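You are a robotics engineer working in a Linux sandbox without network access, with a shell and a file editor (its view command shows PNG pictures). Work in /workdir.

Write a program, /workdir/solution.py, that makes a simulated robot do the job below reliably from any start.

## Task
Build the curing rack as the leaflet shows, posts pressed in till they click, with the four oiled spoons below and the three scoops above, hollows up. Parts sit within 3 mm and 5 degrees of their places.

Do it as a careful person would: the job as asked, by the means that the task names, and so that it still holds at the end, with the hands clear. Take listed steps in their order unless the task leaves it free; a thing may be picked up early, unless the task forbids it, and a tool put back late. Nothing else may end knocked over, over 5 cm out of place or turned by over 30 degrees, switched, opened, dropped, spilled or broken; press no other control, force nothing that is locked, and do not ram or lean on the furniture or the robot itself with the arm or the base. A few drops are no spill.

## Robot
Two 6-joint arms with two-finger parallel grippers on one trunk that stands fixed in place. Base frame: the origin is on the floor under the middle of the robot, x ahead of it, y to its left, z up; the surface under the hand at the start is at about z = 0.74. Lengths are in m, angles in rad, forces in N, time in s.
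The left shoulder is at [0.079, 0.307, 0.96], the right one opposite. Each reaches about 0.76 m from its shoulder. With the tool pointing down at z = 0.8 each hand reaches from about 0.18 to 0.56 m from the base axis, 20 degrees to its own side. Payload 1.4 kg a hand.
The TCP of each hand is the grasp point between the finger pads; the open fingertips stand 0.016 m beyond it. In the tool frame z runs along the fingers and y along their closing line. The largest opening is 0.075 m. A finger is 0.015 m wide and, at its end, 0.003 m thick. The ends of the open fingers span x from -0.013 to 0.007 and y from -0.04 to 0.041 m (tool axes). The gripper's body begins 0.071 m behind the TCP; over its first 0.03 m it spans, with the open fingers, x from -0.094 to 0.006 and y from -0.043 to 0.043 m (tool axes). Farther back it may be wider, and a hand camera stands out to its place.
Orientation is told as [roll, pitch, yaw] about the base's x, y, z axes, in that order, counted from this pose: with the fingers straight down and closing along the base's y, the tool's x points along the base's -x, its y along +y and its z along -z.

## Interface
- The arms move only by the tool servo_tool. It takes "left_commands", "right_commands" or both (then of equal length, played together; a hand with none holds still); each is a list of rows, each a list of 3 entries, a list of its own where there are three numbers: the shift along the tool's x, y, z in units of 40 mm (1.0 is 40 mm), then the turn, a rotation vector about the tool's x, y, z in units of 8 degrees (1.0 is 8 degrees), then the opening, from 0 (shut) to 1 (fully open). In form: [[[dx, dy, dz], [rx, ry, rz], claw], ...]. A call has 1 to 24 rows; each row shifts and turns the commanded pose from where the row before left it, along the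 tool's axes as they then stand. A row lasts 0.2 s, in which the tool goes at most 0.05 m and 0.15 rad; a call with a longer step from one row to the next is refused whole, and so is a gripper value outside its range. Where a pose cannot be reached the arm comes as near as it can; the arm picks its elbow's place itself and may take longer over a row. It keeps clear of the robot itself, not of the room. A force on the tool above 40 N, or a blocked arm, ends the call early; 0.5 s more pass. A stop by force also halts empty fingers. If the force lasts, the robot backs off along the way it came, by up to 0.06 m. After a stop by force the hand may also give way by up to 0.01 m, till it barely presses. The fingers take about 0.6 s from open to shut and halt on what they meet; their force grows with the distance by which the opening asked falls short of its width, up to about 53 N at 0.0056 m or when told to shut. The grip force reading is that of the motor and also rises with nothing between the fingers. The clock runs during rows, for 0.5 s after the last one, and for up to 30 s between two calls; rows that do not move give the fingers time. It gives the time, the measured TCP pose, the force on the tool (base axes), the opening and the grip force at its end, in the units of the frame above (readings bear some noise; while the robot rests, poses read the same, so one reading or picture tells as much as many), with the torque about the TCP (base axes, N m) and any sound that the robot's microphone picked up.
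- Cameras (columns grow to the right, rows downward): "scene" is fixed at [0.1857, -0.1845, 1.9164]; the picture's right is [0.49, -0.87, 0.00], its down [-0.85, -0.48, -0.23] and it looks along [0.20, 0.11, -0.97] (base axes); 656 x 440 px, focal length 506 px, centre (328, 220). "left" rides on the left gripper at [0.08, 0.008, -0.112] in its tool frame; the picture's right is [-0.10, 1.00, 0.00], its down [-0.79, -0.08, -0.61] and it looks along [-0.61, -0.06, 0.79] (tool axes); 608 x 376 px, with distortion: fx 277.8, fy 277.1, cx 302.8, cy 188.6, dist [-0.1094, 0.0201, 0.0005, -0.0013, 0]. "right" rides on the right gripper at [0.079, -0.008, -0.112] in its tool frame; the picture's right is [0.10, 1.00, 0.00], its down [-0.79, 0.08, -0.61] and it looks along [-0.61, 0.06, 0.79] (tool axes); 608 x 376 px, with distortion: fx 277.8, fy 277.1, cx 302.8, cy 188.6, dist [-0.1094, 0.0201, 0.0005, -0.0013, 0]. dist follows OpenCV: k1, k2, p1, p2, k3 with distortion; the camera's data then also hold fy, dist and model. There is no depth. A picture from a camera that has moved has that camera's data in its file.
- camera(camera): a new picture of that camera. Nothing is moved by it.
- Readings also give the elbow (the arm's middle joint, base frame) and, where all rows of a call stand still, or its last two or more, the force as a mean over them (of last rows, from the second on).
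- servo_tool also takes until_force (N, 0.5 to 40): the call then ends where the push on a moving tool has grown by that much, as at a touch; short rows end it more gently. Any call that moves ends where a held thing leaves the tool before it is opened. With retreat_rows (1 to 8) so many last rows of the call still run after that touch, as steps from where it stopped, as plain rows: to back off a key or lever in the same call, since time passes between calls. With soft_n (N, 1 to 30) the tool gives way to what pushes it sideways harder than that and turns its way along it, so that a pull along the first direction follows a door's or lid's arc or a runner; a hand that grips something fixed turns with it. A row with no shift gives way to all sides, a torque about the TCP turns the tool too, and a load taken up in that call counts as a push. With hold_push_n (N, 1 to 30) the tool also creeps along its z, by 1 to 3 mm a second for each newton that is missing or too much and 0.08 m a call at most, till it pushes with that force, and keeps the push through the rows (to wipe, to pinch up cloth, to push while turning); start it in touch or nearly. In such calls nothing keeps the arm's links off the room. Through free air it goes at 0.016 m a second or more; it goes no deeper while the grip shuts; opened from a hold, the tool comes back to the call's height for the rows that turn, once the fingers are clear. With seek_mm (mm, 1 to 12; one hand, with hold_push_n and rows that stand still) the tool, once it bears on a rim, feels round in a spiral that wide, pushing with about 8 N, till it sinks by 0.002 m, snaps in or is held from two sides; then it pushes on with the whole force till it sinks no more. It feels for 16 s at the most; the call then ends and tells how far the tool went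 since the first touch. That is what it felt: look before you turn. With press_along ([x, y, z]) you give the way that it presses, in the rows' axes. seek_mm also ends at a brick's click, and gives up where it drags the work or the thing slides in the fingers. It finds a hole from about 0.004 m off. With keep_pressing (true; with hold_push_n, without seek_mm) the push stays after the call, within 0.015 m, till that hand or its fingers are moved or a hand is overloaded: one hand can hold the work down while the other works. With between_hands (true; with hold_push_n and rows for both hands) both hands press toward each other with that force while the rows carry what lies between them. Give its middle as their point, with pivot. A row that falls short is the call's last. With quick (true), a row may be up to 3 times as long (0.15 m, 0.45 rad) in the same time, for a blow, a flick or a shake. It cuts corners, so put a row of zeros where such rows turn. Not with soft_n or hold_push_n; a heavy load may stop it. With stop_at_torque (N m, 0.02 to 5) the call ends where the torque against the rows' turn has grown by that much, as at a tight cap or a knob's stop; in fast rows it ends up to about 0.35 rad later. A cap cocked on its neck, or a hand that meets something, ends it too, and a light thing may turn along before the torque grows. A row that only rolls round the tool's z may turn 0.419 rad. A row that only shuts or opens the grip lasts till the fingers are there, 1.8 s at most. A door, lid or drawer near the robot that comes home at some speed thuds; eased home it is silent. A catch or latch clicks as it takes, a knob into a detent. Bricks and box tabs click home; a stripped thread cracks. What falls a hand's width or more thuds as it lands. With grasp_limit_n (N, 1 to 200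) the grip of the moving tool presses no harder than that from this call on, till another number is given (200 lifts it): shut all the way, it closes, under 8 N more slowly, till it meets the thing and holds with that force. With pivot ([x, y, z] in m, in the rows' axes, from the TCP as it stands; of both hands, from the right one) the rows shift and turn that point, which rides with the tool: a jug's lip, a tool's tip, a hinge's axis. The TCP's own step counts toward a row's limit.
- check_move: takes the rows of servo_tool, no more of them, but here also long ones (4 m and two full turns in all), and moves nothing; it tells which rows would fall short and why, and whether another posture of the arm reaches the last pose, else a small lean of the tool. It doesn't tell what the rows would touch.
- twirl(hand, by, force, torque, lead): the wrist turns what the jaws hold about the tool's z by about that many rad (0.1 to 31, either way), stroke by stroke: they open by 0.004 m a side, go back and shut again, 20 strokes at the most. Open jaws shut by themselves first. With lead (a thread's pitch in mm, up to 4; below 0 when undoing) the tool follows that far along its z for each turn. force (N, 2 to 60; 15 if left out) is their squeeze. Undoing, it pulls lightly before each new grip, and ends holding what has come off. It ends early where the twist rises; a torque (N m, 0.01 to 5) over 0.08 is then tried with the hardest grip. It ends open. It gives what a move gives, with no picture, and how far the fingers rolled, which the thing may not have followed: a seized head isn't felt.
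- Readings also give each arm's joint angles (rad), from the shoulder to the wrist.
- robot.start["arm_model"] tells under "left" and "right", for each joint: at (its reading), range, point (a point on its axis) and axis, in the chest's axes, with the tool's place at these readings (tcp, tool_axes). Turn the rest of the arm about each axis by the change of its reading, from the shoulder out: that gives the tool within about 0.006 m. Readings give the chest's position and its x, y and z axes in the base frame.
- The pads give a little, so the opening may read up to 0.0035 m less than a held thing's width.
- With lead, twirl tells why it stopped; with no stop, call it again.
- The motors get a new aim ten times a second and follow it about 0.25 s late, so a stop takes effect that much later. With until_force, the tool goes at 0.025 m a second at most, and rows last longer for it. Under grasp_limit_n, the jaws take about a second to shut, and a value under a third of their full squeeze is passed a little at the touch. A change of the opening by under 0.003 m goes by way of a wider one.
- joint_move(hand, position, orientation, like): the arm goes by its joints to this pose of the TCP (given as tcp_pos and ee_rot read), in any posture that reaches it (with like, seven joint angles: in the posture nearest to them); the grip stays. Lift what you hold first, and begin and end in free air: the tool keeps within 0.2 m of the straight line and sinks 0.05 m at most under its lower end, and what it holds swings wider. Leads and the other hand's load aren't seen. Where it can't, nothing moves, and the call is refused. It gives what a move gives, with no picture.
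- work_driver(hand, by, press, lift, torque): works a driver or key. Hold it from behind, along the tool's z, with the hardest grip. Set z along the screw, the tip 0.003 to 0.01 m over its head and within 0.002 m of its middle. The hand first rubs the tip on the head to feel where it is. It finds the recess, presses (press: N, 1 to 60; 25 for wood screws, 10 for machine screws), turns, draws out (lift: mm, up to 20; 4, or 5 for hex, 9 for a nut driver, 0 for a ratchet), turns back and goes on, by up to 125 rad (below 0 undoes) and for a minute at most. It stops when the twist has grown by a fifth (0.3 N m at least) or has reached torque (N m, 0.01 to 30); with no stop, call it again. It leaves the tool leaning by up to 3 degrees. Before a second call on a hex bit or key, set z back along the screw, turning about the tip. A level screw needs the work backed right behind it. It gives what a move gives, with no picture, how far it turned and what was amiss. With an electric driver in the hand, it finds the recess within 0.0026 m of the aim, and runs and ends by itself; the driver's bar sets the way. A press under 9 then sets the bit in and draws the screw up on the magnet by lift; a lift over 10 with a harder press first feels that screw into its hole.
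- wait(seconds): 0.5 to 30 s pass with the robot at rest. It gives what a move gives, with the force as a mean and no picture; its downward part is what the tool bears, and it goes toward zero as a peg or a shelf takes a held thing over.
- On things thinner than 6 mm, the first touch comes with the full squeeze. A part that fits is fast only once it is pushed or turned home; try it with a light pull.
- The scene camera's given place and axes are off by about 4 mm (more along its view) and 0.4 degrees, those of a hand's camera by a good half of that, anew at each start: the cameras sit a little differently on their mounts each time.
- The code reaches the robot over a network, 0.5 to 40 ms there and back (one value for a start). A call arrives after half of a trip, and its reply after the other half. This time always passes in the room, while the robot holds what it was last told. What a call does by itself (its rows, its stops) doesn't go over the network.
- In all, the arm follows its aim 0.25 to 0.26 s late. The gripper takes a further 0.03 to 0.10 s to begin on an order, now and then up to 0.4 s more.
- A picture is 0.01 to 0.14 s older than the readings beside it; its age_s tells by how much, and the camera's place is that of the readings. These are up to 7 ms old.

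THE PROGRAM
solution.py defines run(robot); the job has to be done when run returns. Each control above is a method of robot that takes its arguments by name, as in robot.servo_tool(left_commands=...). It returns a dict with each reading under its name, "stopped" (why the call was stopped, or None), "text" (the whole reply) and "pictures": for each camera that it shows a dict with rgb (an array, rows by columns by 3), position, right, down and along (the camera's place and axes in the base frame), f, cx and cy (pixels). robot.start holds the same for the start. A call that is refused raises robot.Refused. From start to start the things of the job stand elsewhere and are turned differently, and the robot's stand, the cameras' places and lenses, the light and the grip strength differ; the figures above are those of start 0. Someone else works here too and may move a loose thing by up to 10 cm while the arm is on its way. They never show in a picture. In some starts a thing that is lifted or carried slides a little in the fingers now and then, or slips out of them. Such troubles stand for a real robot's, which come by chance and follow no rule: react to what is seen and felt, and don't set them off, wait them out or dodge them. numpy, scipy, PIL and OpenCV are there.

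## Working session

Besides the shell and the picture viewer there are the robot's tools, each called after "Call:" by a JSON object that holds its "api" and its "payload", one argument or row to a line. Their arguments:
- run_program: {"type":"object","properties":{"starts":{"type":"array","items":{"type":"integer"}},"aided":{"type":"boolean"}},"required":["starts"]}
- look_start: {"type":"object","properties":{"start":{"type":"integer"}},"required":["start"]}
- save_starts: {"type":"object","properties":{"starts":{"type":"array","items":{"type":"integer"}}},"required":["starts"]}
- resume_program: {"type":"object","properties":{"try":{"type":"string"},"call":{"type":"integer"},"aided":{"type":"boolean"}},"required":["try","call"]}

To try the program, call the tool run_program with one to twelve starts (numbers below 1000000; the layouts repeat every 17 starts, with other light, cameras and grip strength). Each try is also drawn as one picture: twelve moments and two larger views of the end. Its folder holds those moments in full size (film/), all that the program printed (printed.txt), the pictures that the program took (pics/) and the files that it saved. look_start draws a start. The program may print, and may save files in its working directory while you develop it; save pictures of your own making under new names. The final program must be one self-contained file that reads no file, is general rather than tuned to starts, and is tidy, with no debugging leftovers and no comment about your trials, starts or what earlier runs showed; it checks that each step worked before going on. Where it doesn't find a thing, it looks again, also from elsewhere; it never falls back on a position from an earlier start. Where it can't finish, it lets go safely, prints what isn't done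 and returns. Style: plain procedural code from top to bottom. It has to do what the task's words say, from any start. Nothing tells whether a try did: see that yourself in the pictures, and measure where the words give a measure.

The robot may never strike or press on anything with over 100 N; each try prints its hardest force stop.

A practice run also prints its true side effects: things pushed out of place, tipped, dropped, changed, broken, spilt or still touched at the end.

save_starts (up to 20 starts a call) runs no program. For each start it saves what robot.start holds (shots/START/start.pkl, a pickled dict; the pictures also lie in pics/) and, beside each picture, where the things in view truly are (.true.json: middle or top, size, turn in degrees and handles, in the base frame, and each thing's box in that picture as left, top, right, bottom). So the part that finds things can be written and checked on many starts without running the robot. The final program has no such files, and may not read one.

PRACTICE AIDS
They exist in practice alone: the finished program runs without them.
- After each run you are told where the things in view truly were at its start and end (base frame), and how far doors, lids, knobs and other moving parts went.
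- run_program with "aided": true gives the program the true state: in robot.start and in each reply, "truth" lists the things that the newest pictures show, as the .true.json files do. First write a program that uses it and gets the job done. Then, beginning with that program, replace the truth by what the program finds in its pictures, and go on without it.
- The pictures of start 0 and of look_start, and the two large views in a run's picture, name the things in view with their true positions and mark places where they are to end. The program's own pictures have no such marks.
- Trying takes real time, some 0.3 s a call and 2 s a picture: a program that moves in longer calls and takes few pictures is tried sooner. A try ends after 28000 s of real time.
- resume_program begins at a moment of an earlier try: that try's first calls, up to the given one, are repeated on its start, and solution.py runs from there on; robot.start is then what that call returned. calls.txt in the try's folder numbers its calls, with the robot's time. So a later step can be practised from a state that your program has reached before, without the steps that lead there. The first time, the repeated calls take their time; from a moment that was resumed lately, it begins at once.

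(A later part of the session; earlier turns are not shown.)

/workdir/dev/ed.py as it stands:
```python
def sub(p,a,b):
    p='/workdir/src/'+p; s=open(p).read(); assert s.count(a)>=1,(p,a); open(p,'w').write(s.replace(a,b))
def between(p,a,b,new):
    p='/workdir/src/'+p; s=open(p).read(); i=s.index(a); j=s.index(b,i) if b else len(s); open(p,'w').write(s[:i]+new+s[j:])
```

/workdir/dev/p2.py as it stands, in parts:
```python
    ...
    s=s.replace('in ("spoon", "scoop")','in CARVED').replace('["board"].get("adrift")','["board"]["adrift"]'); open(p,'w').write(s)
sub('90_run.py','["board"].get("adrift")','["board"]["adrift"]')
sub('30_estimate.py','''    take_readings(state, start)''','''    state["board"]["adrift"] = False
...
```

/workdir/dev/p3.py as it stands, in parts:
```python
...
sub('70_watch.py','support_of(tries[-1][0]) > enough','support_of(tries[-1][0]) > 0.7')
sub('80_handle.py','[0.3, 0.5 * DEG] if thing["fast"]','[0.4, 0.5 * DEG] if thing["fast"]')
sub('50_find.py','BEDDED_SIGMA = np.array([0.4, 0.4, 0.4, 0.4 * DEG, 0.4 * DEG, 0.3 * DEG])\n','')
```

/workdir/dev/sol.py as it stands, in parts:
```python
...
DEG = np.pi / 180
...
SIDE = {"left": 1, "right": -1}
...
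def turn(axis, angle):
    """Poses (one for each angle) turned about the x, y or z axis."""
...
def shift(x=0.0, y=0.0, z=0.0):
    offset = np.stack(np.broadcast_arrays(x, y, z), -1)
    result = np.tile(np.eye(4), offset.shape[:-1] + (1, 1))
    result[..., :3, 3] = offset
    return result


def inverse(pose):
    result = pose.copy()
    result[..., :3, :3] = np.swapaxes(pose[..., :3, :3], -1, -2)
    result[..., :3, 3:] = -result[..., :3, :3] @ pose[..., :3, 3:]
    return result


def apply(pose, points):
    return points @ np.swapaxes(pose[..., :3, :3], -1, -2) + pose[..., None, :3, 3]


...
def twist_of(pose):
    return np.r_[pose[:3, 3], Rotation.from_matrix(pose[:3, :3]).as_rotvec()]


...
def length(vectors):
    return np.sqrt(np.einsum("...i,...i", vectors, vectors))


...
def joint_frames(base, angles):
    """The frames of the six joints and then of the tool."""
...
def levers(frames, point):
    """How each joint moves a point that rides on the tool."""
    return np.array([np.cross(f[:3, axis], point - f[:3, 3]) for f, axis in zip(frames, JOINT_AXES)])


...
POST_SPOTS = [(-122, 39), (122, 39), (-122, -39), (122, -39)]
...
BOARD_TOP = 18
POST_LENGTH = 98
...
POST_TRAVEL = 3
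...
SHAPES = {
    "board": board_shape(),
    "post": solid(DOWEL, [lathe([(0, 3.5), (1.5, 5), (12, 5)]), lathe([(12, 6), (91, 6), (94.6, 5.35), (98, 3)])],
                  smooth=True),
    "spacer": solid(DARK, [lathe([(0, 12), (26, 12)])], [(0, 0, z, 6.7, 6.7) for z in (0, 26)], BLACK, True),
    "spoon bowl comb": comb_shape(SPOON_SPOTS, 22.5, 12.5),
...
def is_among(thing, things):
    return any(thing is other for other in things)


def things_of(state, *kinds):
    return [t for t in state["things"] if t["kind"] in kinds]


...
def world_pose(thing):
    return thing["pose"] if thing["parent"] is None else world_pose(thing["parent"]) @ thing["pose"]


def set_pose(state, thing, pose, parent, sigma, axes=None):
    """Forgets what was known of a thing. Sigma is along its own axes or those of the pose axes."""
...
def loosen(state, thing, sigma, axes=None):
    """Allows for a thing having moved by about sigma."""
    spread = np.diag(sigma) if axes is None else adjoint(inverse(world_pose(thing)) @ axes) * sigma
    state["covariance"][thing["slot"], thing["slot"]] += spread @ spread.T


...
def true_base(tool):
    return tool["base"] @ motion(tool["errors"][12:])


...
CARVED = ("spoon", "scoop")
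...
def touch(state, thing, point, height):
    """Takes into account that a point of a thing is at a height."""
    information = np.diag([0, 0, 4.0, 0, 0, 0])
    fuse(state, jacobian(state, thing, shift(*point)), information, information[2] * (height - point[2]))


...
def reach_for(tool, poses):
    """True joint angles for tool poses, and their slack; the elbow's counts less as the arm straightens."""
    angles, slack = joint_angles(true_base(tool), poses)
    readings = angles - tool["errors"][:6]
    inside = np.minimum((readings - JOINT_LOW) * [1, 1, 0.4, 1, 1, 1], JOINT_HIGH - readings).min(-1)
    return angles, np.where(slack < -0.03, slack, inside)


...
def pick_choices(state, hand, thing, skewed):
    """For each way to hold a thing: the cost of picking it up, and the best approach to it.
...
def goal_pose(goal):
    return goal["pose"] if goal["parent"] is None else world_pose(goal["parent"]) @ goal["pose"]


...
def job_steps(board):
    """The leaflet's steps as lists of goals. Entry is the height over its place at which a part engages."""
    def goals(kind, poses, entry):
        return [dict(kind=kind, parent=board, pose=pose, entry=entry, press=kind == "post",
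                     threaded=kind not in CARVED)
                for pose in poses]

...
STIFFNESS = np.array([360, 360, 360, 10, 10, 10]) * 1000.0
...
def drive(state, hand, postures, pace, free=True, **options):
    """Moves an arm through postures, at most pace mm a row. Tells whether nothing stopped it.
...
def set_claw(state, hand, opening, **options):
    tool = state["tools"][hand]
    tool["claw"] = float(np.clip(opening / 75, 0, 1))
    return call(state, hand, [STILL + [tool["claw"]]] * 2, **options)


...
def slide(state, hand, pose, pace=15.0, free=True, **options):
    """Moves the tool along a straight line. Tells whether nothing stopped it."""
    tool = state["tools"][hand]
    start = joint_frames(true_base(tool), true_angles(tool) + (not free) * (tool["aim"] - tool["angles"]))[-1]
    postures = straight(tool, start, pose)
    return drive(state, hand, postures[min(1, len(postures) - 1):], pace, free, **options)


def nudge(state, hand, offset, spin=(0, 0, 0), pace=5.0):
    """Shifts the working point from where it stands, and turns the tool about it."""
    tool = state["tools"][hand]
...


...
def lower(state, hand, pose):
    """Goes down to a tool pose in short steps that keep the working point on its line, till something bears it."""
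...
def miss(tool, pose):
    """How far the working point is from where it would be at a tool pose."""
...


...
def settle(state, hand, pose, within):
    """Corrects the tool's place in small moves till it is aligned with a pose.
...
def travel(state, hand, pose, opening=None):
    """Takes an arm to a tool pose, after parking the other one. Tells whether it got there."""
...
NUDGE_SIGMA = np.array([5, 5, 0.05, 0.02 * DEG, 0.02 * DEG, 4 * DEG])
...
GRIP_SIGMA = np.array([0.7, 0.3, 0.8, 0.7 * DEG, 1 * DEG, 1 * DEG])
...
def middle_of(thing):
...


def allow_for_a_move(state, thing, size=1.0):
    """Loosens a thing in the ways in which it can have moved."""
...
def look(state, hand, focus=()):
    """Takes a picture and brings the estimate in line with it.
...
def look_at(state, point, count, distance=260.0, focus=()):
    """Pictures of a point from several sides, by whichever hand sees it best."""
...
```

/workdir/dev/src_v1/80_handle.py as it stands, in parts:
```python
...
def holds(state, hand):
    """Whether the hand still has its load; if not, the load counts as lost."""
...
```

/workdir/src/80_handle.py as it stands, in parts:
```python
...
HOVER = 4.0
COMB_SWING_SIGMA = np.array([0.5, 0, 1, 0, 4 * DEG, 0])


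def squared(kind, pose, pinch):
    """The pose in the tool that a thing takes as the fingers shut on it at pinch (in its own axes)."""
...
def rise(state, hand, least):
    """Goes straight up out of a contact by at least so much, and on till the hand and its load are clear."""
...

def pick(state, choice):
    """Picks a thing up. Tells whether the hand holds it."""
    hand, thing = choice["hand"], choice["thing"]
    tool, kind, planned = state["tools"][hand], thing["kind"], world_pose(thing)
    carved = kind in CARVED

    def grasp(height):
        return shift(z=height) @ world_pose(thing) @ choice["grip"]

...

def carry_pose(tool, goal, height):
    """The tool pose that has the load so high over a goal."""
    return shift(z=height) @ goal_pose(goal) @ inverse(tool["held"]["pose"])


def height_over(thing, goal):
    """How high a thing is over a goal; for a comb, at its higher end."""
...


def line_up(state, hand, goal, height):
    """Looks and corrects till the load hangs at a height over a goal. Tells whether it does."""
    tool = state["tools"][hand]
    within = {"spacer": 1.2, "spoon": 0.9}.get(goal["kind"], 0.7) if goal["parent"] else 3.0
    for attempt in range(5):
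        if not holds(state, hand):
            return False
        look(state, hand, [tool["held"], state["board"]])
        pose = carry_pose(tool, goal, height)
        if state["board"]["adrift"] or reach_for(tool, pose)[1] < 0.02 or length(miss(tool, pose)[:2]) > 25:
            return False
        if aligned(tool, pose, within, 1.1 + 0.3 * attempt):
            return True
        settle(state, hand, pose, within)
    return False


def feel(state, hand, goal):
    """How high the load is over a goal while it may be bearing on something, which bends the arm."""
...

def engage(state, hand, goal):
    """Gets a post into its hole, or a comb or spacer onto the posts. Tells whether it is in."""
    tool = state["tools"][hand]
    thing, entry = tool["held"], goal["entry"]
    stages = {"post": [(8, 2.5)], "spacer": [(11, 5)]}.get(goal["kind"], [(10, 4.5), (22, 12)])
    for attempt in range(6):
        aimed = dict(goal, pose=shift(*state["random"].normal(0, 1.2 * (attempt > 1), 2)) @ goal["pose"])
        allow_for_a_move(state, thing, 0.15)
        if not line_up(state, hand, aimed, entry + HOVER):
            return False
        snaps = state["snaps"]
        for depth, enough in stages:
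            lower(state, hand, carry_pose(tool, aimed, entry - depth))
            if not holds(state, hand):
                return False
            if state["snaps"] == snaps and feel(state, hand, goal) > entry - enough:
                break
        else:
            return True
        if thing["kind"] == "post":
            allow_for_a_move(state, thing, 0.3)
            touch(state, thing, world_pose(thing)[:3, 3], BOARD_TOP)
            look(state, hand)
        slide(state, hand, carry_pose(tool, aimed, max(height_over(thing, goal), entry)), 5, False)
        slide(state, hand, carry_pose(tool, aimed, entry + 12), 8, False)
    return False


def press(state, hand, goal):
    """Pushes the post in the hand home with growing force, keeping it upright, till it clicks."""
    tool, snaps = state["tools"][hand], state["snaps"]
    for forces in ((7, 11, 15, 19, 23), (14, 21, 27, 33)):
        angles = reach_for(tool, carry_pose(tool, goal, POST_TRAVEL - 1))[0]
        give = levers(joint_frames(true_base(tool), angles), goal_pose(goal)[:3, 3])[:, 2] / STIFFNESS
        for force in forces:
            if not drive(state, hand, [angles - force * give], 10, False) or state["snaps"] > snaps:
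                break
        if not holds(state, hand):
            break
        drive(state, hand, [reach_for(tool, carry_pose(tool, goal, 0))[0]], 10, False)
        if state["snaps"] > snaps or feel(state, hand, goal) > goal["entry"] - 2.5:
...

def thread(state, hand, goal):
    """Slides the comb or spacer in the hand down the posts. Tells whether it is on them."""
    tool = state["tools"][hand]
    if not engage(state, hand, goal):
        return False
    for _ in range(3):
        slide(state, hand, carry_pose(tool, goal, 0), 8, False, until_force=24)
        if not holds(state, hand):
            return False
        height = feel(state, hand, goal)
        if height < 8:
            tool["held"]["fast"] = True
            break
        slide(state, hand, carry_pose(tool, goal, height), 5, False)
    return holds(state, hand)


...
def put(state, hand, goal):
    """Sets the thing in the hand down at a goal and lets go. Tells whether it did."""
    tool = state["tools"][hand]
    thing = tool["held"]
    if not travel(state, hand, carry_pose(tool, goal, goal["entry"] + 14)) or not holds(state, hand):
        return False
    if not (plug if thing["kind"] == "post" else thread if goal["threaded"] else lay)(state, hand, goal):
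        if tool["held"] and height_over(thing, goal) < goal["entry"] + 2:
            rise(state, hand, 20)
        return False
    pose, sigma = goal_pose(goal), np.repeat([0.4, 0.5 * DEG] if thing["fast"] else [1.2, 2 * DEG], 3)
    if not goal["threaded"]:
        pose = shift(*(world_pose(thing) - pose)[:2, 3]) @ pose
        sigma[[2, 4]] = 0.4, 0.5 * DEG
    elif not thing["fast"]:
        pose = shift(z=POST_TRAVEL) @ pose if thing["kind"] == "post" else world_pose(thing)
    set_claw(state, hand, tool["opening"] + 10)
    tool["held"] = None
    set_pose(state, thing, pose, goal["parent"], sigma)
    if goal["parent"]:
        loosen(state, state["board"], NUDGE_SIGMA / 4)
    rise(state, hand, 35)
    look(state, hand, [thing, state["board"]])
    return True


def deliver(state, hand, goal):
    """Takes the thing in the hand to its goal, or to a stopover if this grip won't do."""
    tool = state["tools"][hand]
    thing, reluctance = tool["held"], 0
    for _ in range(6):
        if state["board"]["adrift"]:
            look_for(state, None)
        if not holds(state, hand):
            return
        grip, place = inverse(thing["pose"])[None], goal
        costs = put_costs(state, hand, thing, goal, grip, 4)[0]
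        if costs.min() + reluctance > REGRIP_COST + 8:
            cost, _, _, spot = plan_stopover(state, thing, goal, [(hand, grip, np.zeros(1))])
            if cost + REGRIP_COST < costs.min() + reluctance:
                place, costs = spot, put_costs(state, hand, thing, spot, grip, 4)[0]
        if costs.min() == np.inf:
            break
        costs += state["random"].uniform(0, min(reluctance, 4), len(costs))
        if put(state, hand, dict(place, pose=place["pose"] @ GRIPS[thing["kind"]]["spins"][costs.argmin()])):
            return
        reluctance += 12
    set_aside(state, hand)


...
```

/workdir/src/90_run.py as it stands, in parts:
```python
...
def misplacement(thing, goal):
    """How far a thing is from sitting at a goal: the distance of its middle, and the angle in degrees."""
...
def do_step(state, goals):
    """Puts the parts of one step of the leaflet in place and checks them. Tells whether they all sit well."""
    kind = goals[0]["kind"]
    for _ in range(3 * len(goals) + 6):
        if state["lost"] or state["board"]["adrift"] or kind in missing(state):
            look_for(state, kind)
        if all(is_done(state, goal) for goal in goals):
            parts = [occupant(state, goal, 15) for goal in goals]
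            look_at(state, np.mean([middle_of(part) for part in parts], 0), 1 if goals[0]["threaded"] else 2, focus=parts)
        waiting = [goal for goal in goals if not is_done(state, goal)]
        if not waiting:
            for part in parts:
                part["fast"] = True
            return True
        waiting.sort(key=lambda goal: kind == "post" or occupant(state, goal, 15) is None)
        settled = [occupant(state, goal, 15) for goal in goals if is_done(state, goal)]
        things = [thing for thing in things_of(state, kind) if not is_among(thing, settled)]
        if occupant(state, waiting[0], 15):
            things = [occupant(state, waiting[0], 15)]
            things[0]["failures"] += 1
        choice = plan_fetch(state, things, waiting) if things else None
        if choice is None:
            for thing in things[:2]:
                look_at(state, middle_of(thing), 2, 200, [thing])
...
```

```bash
cd /workdir/dev; cat > e1.py <<'EOF'
from ed import *
# ---- posts that lean
sub('80_handle.py','COMB_SWING_SIGMA = np.array([0.5, 0, 1, 0, 4 * DEG, 0])\n','COMB_SWING_SIGMA = np.array([0.5, 0, 1, 0, 4 * DEG, 0])\nMOST_LEAN = 2.2\n')
between('80_handle.py','def pick(state, choice):','def carry_pose','''def grasp(state, choice):
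    """Shuts a hand on a thing. Tells whether it holds it; if not, the hand is clear of it again."""
    hand, thing = choice["hand"], choice["thing"]
    tool, kind, planned = state["tools"][hand], thing["kind"], world_pose(thing)
    carved = kind in CARVED

    def over(height):
        return shift(z=height) @ world_pose(thing) @ choice["grip"]

    def still_there():
        look(state, hand, [thing])
        change = twist_of(inverse(planned @ choice["grip"]) @ over(0))
        return is_among(thing, state["things"]) and length(change / np.repeat([6, 12 * DEG], 3)) < 1

    top = apply(planned, SHAPES[kind]["corners"])[:, 2].max()
    height = min(top + 30 - over(0)[2, 3], 60)
    if not travel(state, hand, over(height), choice["opening"]) or not still_there():
        return False
    slide(state, hand, over(height - 5))
    if slide(state, hand, over(0), until_force=24) and still_there() and length(miss(tool, over(0))) < 8:
        settle(state, hand, over(0), 1.5)
        set_claw(state, hand, 0)
        if tool["opening"] > 4 and abs(tool["opening"] - choice["width"]) < 6:
            pose = squared(kind, inverse(tool["pose"]) @ world_pose(thing), choice["pinch"])
            set_pose(state, thing, tool["pose"] @ pose, tool, GRIP_SIGMA, tool["pose"])
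            if carved or choice["skewed"]:
                loosen(state, thing, np.array([0.5, 0.5, 1.5, 6 * DEG, 2 * DEG, 2 * DEG]) if carved else GRIP_SIGMA)
            tool["held"] = thing
            return True
        set_claw(state, hand, choice["opening"])
        allow_for_a_move(state, thing)
    rise(state, hand, height)
    return False


def pick(state, choice):
    """Picks a thing up. Tells whether the hand holds it."""
    hand, thing = choice["hand"], choice["thing"]
    if grasp(state, choice):
        thing["fast"] = False
        rise(state, hand, 30)
    if holds(state, hand):
        look(state, hand, [thing])
    return holds(state, hand)


def let_go(state, hand, goal):
    """Opens the hand on a thing that is down at a goal, rises and looks how it sits."""
    tool = state["tools"][hand]
    thing, pose = tool["held"], goal_pose(goal)
    sigma = np.array([1.2, 1.2, 1.2, 2 * DEG, 2 * DEG, 2 * DEG])
    if not goal["threaded"]:
        pose = shift(*(world_pose(thing) - pose)[:2, 3]) @ pose
        sigma[[2, 4]] = 0.4, 0.5 * DEG
    elif thing["kind"] == "post":
        pose = shift(z=POST_TRAVEL * (not thing["fast"])) @ pose
        sigma *= [0.25, 0.25, 0.35, 0.6, 0.6, 0] if thing["fast"] else 1
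    elif thing["fast"]:
        sigma *= [0.7, 0.7, 0.35, 0.25, 0.25, 0.25]
    else:
        pose = world_pose(thing)
    set_claw(state, hand, tool["opening"] + 10)
    tool["held"] = None
    set_pose(state, thing, pose, goal["parent"], sigma)
    if goal["parent"]:
        loosen(state, state["board"], NUDGE_SIGMA / 4)
    for post in posts_through(state, goal):
        allow_for_a_move(state, post, 0.3)
    rise(state, hand, 35)
    look(state, hand, [thing, state["board"]])


def lean(post):
    """How far the top of a post on the board stands off the vertical through its hole, in the board's axes."""
    spots = np.array(POST_SPOTS)
    return (post["pose"] @ [0, 0, POST_LENGTH, 1])[:2] - spots[length(spots - post["pose"][:2, 3]).argmin()]


def posts_through(state, goal):
    """The posts onto which a part is threaded at a goal."""
    if not goal["threaded"] or goal["kind"] == "post":
        return []
    holes = apply(goal["pose"], np.array(SHAPES[goal["kind"]]["holes"])[:, :3])
    return [post for post in things_of(state, "post")
            if post["parent"] is goal["parent"] and length(holes[:, :2] - post["pose"][:2, 3]).min() < 10]


def over_posts(state, goal):
    """A goal moved sideways till the part's holes are over the tops of its posts, which may lean."""
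    posts = posts_through(state, goal)
    if not posts:
        return goal
    leans, middle = np.array([lean(post) for post in posts]), goal["pose"][:3, 3]
    arms = np.array([post["pose"][0, 3] - middle[0] for post in posts])
    yaw = arms @ leans[:, 1] / (arms @ arms) if len(posts) > 1 else 0
    return dict(goal, pose=shift(*leans.mean(0)) @ shift(*middle) @ turn(2, yaw) @ shift(*-middle) @ goal["pose"])


def leaning(posts):
    """Those of the posts that lean too far for a part to be threaded on."""
    return [post for post in posts if length(lean(post)) > MOST_LEAN * (1 + 0.25 * post["failures"])]


''')
sub('80_handle.py','''        look(state, hand, [tool["held"], state["board"]])
        pose = carry_pose(tool, goal, height)
''','''        look(state, hand, [tool["held"], state["board"]])
        pose = carry_pose(tool, over_posts(state, goal), height)
''')
between('80_handle.py','def engage(','def thread(','''def engage(state, hand, goal):
    """Gets a post into its hole, or a comb or spacer onto the posts. Tells whether it is in."""
    tool = state["tools"][hand]
    thing, entry = tool["held"], goal["entry"]
    stages = {"post": [(8, 2.5)], "spacer": [(11, 5)]}.get(goal["kind"], [(10, 4.5), (22, 12)])
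    for attempt in range(5 if thing["kind"] == "post" else 2):
        aimed = dict(goal, pose=shift(*state["random"].normal(0, 1.2 * (attempt > 1), 2)) @ goal["pose"])
        allow_for_a_move(state, thing, 0.15)
        if not line_up(state, hand, aimed, entry + HOVER):
            return False
        aimed, snaps = over_posts(state, aimed), state["snaps"]
        for depth, enough in stages:
            lower(state, hand, carry_pose(tool, aimed, entry - depth))
            if not holds(state, hand):
                return False
            if state["snaps"] == snaps and not is_in(state, hand, aimed, enough):
                break
        else:
            return True
        if thing["kind"] == "post":
            allow_for_a_move(state, thing, 0.3)
            touch(state, thing, world_pose(thing)[:3, 3], BOARD_TOP)
            look(state, hand)
        slide(state, hand, carry_pose(tool, aimed, max(height_over(thing, goal), entry)), 5, False)
        slide(state, hand, carry_pose(tool, aimed, entry + 12), 8, False)
        for post in posts_through(state, goal):
            allow_for_a_move(state, post, 0.5)
    return False


def is_in(state, hand, goal, depth):
    """Whether the load has gone so deep into its hole or onto its posts, and not down beside them."""
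    tool = state["tools"][hand]
    height = feel(state, hand, goal)
    return -4 < height < goal["entry"] - depth and length(miss(tool, carry_pose(tool, goal, 0))[:2]) < 4.5


def press(state, hand, goal):
    """Pushes the post in the hand home with growing force, keeping it upright, till it clicks."""
    tool, snaps = state["tools"][hand], state["snaps"]
    for forces in ((7, 11, 15, 19, 23), (14, 21, 27, 33)):
        pose = carry_pose(tool, goal, POST_TRAVEL - 1)
        angles = reach_for(tool, pose)[0]
        give = levers(joint_frames(true_base(tool), angles), goal_pose(goal)[:3, 3])[:, 2] / STIFFNESS
        for force in forces:
            pushed = drive(state, hand, [angles - force * give], 10, False)
            if not pushed or state["snaps"] > snaps or length(miss(tool, pose)[:2]) > 4.5:
                break
        if not holds(state, hand):
            break
        drive(state, hand, [reach_for(tool, carry_pose(tool, goal, 0))[0]], 10, False)
        if state["snaps"] > snaps or not is_in(state, hand, goal, 2.5):
            break


def stand_upright(state, hand, goal):
    """Turns the post in the hand about its foot, which is fast in its hole, till it stands upright."""
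    tool, seat = state["tools"][hand], goal_pose(goal)[:3, 3]
    post = tool["held"]
    allow_for_a_move(state, post, 0.2)
    for _ in range(2):
        feel(state, hand, goal)
        seat, start = goal_pose(goal)[:3, 3], tool["pose"]
        grip = world_pose(post) @ [0, 0, (inverse(post["pose"]))[2, 3], 1]
        for _ in range(4):
            off = (grip[:3] + (tool["pose"] - start)[:3, 3] - seat) * [1, 1, 0]
            if length(off) < 0.5 or length(off) > 12:
                break
            spin = np.cross(off, [0, 0, 1]) / (grip[2] - seat[2])
            nudge(state, hand, [0, 0, 0], 0.8 * spin)
        if tool["pose"] is start:
            break


def plug(state, hand, goal):
    """Sets the post in the hand into a hole and, if the goal says so, presses it home. Tells whether it is in."""
    tool, snaps = state["tools"][hand], state["snaps"]
    if not engage(state, hand, goal):
        return False
    slide(state, hand, carry_pose(tool, goal, POST_TRAVEL), 8, False)
    if holds(state, hand) and goal["press"] and state["snaps"] == snaps:
        press(state, hand, goal)
    if not holds(state, hand):
        return False
    if state["snaps"] == snaps:
        return is_in(state, hand, goal, 2.5)
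    tool["held"]["fast"] = True
    stand_upright(state, hand, goal)
    return holds(state, hand)


''')
between('80_handle.py','    pose, sigma = goal_pose(goal), np.repeat','def deliver','''    let_go(state, hand, goal)
    return True


''')
EOF
python e1.py; cat lay.py; python lay.py | cut -c1-260
```

```text
from dv import *
for l in range(17):
    T=truth_of(f'x_start{l}')
    def f(n): return ' '.join(f"({t['centre'][0]*1000:.0f},{t['centre'][1]*1000:.0f},z{t['centre'][2]*1000-740:.0f},y{t['yaw']:.0f}{',t%d'%t['tilt'] if t['tilt'] else ''})" for t in T if t['name']==n)
    print(l,'B',f('drip board'),'SC',f('oiled scoop'),'SP',f('oiled spoon'))
0 B (487,-60,z9,y-93) SC (616,366,z24,y22) (676,237,z20,y177,t11) (611,161,z24,y-5) SP (372,439,z6,y-3) (381,303,z20,y30) (387,214,z20,y9) (369,127,z19,y-1,t4)
1 B (446,19,z9,y89) SC (559,486,z10,y-78) (593,342,z10,y-89) (487,225,z24,y-1) SP (317,484,z15,y-162,t7) (304,372,z20,y2) (311,302,z20,y-3) (307,233,z20,y-3)
2 B (430,100,z9,y-90) SC (582,633,z10,y-69) (612,419,z10,y166) (509,361,z24,y-7) SP (289,586,z6,y-170) (322,472,z20,y10) (290,392,z20,y4) (241,118,z6,y83)
3 B (430,-17,z9,y83) SC (530,516,z10,y-12) (503,355,z24,y4) (508,264,z24,y4) SP (338,468,z11,y58,t4) (318,352,z20,y0) (318,283,z20,y0) (319,214,z20,y0)
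4 B (493,-38,z9,y96) SC (611,411,z10,y-86) (438,466,z10,y171) (529,285,z24,y155) SP (320,372,z20,y-179) (355,311,z20,y-3) (351,242,z20,y-3) (348,173,z20,y-3)
5 B (451,133,z9,y-88) SC (532,598,z17,y-103,t9) (642,481,z18,y-166,t9) (629,381,z24,y154) SP (317,631,z6,y34) (347,511,z20,y5) (379,444,z20,y8) (353,376,z19,y0,t15)
6 B (492,34,z9,y-91) SC (691,478,z10,y-118) (598,369,z24,y-4) (587,477,z18,y-77,t27) SP (293,473,z6,y-90) (432,425,z20,y-2) (429,356,z20,y-2) (427,287,z20,y-2)
7 B (503,202,z9,y92) SC (575,624,z24,y70,t7) (328,478,z18,y174,t12) (537,392,z25,y8,t24) SP (424,720,z6,y-26) (336,562,z20,y-1) (296,271,z6,y173) (309,412,z20,y0)
8 B (473,36,z9,y-87) SC (571,584,z10,y-70) (591,430,z15,y-94,t50) (538,302,z24,y-2) SP (341,548,z6,y-175) (354,397,z20,y2) (357,328,z20,y2) (360,259,z20,y2)
9 B (375,5,z9,y-89) SC (588,456,z18,y-10,t12) (587,376,z18,y-1,t12) (564,259,z25,y13,t22) SP (320,471,z10,y71,t4) (317,342,z20,y-3) (313,273,z20,y-3) (310,204,z20,y-3)
10 B (476,69,z9,y-88) SC (624,370,z24,y-31) (468,542,z10,y2) (600,286,z24,y-9) SP (364,468,z20,y-1) (362,399,z20,y-1) (361,330,z20,y-1) (360,261,z20,y-1)
11 B (480,50,z9,y-90) SC (520,554,z10,y-7) (554,367,z24,y-2) (562,266,z18,y-87,t39) SP (355,499,z20,y-7) (346,431,z20,y-7) (614,441,z17,y3,t9) (368,281,z20,y-23)
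12 B (516,-23,z9,y-89) SC (526,478,z15,y-81,t5) (646,375,z10,y-78) (519,285,z16,y-115,t12) SP (324,476,z20,y-5,t7) (354,386,z20,y-8) (345,318,z20,y-8) (345,233,z20,y-19)
13 B (472,36,z9,y-82) SC (480,558,z18,y29,t13) (507,446,z16,y-81,t53) (511,325,z24,y7) SP (308,489,z20,y-6) (301,421,z20,y-6) (293,352,z20,y-6) (286,283,z20,y-6)
14 B (416,44,z9,y-93) SC (535,540,z10,y-27) (492,415,z10,y98) (561,206,z10,y89) SP (316,541,z20,y-174) (334,447,z20,y-3) (232,18,z6,y77) (327,309,z20,y-3)
15 B (436,135,z9,y-91) SC (595,625,z10,y-123) (492,519,z14,y-90,t35) (509,410,z24,y-1) SP (303,642,z14,y-141,t7) (310,528,z20,y6) (317,459,z20,y6) (324,390,z20,y6)
16 B (480,-50,z9,y-90) SC (644,422,z14,y97,t6) (730,251,z10,y-74) (618,166,z14,y96,t43) SP (356,452,z6,y22) (454,327,z20,y-28) (421,266,z20,y-28) (389,205,z20,y-28)
```

```bash
cd /workdir/dev; cat > e2.py <<'EOF'
from ed import *
between('80_handle.py','def stand_upright(','def plug(','''def stand_upright(state, hand, goal):
    """Turns the post in the hand about its foot, which is fast in its hole, till it stands upright."""
    post = state["tools"][hand]["held"]
    allow_for_a_move(state, post, 0.2)
    look(state, hand, [post, state["board"]])
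    pinch = [0, 0, inverse(post["pose"])[2, 3], 1]
    for _ in range(4):
        off = ((world_pose(post) - goal_pose(goal)) @ pinch)[:3]
        if length(off[:2]) < 0.6 or not nudge(state, hand, [0, 0, 0], 0.8 * np.cross(off, [0, 0, 1]) / pinch[2]):
            break


def straighten(state, post):
    """Grips a post that leans in its hole, stands it upright and looks at it from two sides."""
    goal = min(job_steps(state["board"])[0], key=lambda goal: misplacement(post, goal)[0])
    costs, picks = min((pick_choices(state, hand, post) for hand in SIDE), key=lambda found: found[0].min())
    choice = picks[costs.argmin()]
    post["failures"] += 1
    if choice and grasp(state, choice):
        stand_upright(state, choice["hand"], goal)
        if holds(state, choice["hand"]):
            let_go(state, choice["hand"], goal)
    look_at(state, middle_of(post), 2, 200, [post])


''')
sub('80_handle.py','''            return
        reluctance += 12
''','''            return
        posts = posts_through(state, place)
        for post in posts:
            look_at(state, middle_of(post), 2, 200, [post])
        reluctance += 40 if leaning(posts) else 12
''')
sub('90_run.py','''1 if goals[0]["threaded"] else 2, focus=parts)''','''1 + (kind in CARVED + ("post",)), focus=parts)''')
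sub('90_run.py','''        settled = [''','''        for post in leaning(posts_through(state, waiting[0])):
            straighten(state, post)
        settled = [''')
EOF
python e2.py; cd ../runs; grep -h -A14 'PLAN.*skewed' 010*/trace.txt 015*/trace.txt 2>/dev/null | grep -E 'PLAN|claw 0|look.*(scoop|spoon|comb)| pick' | cut -c1-170 | awk '/PLAN/{n++} n<=16' | grep -E -A1 'PLAN|claw' | grep -v '^--' | head -70; ls | tail -30 | tr '\n' ' '
```

```text
[620 1066s] PLAN scoop [ 0.   9.5 80. ] left at [591.6 363.8  21.3] tilt 25 pinch [-18.   0.   6.] w 19.0 cost 6.7 direct skewed
[623 1075s]   look left tool [-0.4  1.1 -1.4 -0.2  0.  -0.1] scoop [-0.1  0.  -0.1  0.   0.1  0.3]
[631 1086s]     claw 0 -> 21.9
[634 1090s]   look left tool [ 0.1 -0.3  0.7  0.1 -0.  -0. ] scoop [ 0.2 -0.1  1.6 -2.7  0.5  0.3]
[680 1167s] PLAN scoop [-66.    9.5  80. ] left at [552.3 507.6  21.8] tilt 25 pinch [-18.   0.   6.] w 19.0 cost 6.7 direct skewed
[683 1176s]   look left tool [ 0.1  0.6 -0.4 -0.1 -0.  -0.1] scoop [-0.   0.1 -0.1  0.   0.1 -0.1]
[690 1186s]     claw 0 -> 21.2
[693 1189s]   look left tool [-0.   0.1  0.5 -0.  -0.  -0. ] scoop [ 0.2 -1.1  1.2 -7.2  0.2 -0.9]
[580 972s] PLAN scoop handle comb [  0. -39.  66.] right at [ 193.9 -373.5   20.7] tilt 10 pinch [0. 0. 9.] w 22.0 cost 8.0 direct skewed
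[583 980s]   look right tool [ 0.3 -0.4  0.1  0.1  0.1 -0. ] scoop handle comb [-0.1 -0.   0.   0.  -0.  -0. ]
[587 985s]     claw 0 -> 21.5
[590 988s]   look right tool [-0.4 -0.   0.   0.  -0.1  0.1] scoop handle comb [ 0.  -0.   0.8  0.2 -0.2  0.1]
[249 419s] PLAN spoon handle comb [  0. -39.  18.] right at [ 602.  -113.9   21.5] tilt 32 pinch [-40.   0.   9.] w 22.0 cost 11.1 direct skewed
[254 432s]   look right tool [-1.1  0.1 -0.3 -0.   0.  -0.2] spoon handle comb [-0.   0.1 -0.  -0.  -0.  -0. ]
[264 453s] PLAN spoon handle comb [  0. -39.  18.] right at [ 568.2 -159.    18.3] tilt 30 pinch [-40.   0.   9.] w 22.0 cost 3.4 direct 
[999 1571s] PLAN scoop [-66.    9.5  80. ] left at [603.2 428.8  21.8] tilt 25 pinch [-18.   0.   6.] w 19.0 cost 7.6 direct skewed
[1004 1583s]   look left tool [-1.6  1.8 -1.  -0.3 -0.1  0.3] scoop [-0.7  0.2 -0.2  0.1  0.2  0.4]
[1018 1602s]     claw 0 -> 21.8
[1021 1605s]   look left tool [ 0.9 -0.8  0.9  0.1  0.1 -0. ] scoop [-6.2 -0.6 -1.5 -5.3  1.2 -0.2]
[585 943s] PLAN scoop handle comb [  0. -39.  66.] right at [ 615.7 -115.8   21.2] tilt 39 pinch [-20.   0.   9.] w 22.0 cost 10.8 direct skewed
[589 952s]   look right tool [ 0.6  0.6  0.2 -0.1  0.1  0.1] scoop handle comb [ 0.1 -0.1  0.   0.  -0.   0.1]
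[594 959s]     claw 0 -> 21.4
[597 962s]   look right tool [ 1.1  0.3  0.3 -0.   0.1 -0. ] scoop handle comb [-0.4 -0.   2.7 -0.5  0.2  0.4]
[788 1256s] PLAN scoop [66.   9.5 80. ] left at [692.1 492.5  24.7] tilt 45 pinch [-26.   0.   6.] w 19.0 cost 13.5  skewed
[793 1268s]   look left tool [-1.7 -0.7 -0.7  0.1 -0.1 -0. ] scoop [-0.1  0.2 -0.1 -0.2  0.1  0.1]
[797 1274s]     claw 0 -> 0.0
[800 1278s]  pick False
[800 1278s] PLAN scoop [66.   9.5 80. ] left at [692.3 492.6  24.6] tilt 45 pinch [-26.   0.   6.] w 19.0 cost 14.5  skewed
[803 1282s]   look left tool [ 0.7 -0.7 -0.1  0.1  0.1 -0. ] scoop [-0.  -0.1  0.  -0.   0.   0. ]
[807 1288s]     claw 0 -> 0.0
[810 1293s]  pick False
[810 1293s] PLAN scoop [66.   9.5 80. ] left at [692.2 492.7  24.6] tilt 45 pinch [-26.   0.   6.] w 19.0 cost 14.7  skewed
[813 1297s]   look left tool [-0.5 -0.3 -0.2  0.  -0.1 -0. ] scoop [-0.  0. -0.  0. -0.  0.]
[817 1302s]     claw 0 -> 0.1
[820 1307s]  pick False
[820 1307s] PLAN scoop [66.   9.5 80. ] left at [688.4 485.7  24.7] tilt 45 pinch [-18.   0.   6.] w 19.0 cost 17.8  skewed
[823 1310s]   look left tool [-1.9  0.2 -0.2 -0.1 -0.2  0. ] scoop [-0.   0.2 -0.   0.  -0.  -0. ]
[827 1316s]     claw 0 -> 0.1
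[830 1320s]  pick False
[830 1320s] PLAN scoop [66.   9.5 80. ] left at [696.6 500.6  24.4] tilt 45 pinch [-35.   0.   6.] w 19.9 cost 16.0  skewed
[833 1324s]   look left tool [-0.2 -1.2 -0.4  0.2 -0.  -0.1] scoop [ 0. -0. -0. -0. -0.  0.]
[839 1333s]     claw 0 -> 0.0
[842 1338s]  pick False
[842 1338s] PLAN scoop [66.   9.5 80. ] left at [692.4 492.6  24.6] tilt 45 pinch [-26.   0.   6.] w 19.0 cost 14.8  skewed
[845 1342s]   look left tool [-1.1  1.  -0.  -0.1 -0.1  0. ] scoop [ 0. -0. -0.  0. -0.  0.]
[849 1348s]     claw 0 -> 0.1
[852 1352s]  pick False
[852 1352s] PLAN scoop [66.   9.5 80. ] left at [701.2 509.4  24.2] tilt 45 pinch [-45.   0.   6.] w 20.1 cost 20.0  skewed
[855 1356s]   look left tool [-0.3 -1.2 -0.2  0.2 -0.1 -0. ] scoop [ 0. -0. -0. -0. -0.  0.]
[861 1364s]     claw 0 -> 0.0
[864 1369s]  pick False
[864 1369s] PLAN scoop [66.   9.5 80. ] left at [692.3 492.6  24.5] tilt 45 pinch [-26.   0.   6.] w 19.0 cost 16.1  skewed
[867 1373s]   look left tool [-1.1  0.6 -0.1 -0.1 -0.1  0. ] scoop [ 0.  0. -0.  0. -0.  0.]
[871 1378s]     claw 0 -> 0.0
[874 1383s]  pick False
[874 1383s] PLAN scoop [66.   9.5 80. ] left at [687.  488.4  27.3] tilt 50 pinch [-18.   0.   6.] w 19.0 cost 19.1  skewed
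[877 1387s]   look left tool [-0.8 -0.3 -0.3  0.  -0.1  0.1] scoop [ 0.  0. -0.  0. -0. -0.]
[881 1392s]     claw 0 -> 0.0
[884 1397s]  pick False
008_start3 009_start3 010_start52 010_start53 010_start54 010_start55 010_start56 010_start57 010_start60 010_start61 011_start1 012_start1 012_start2 012_start3 012_start4 012_start5 012_start6 013_start1 013_start2 013_start5 014_start1 014_start2 015_start53 015_start55 015_start56 015_start57 015_start58 015_start63 015_start64 015_start66 
```

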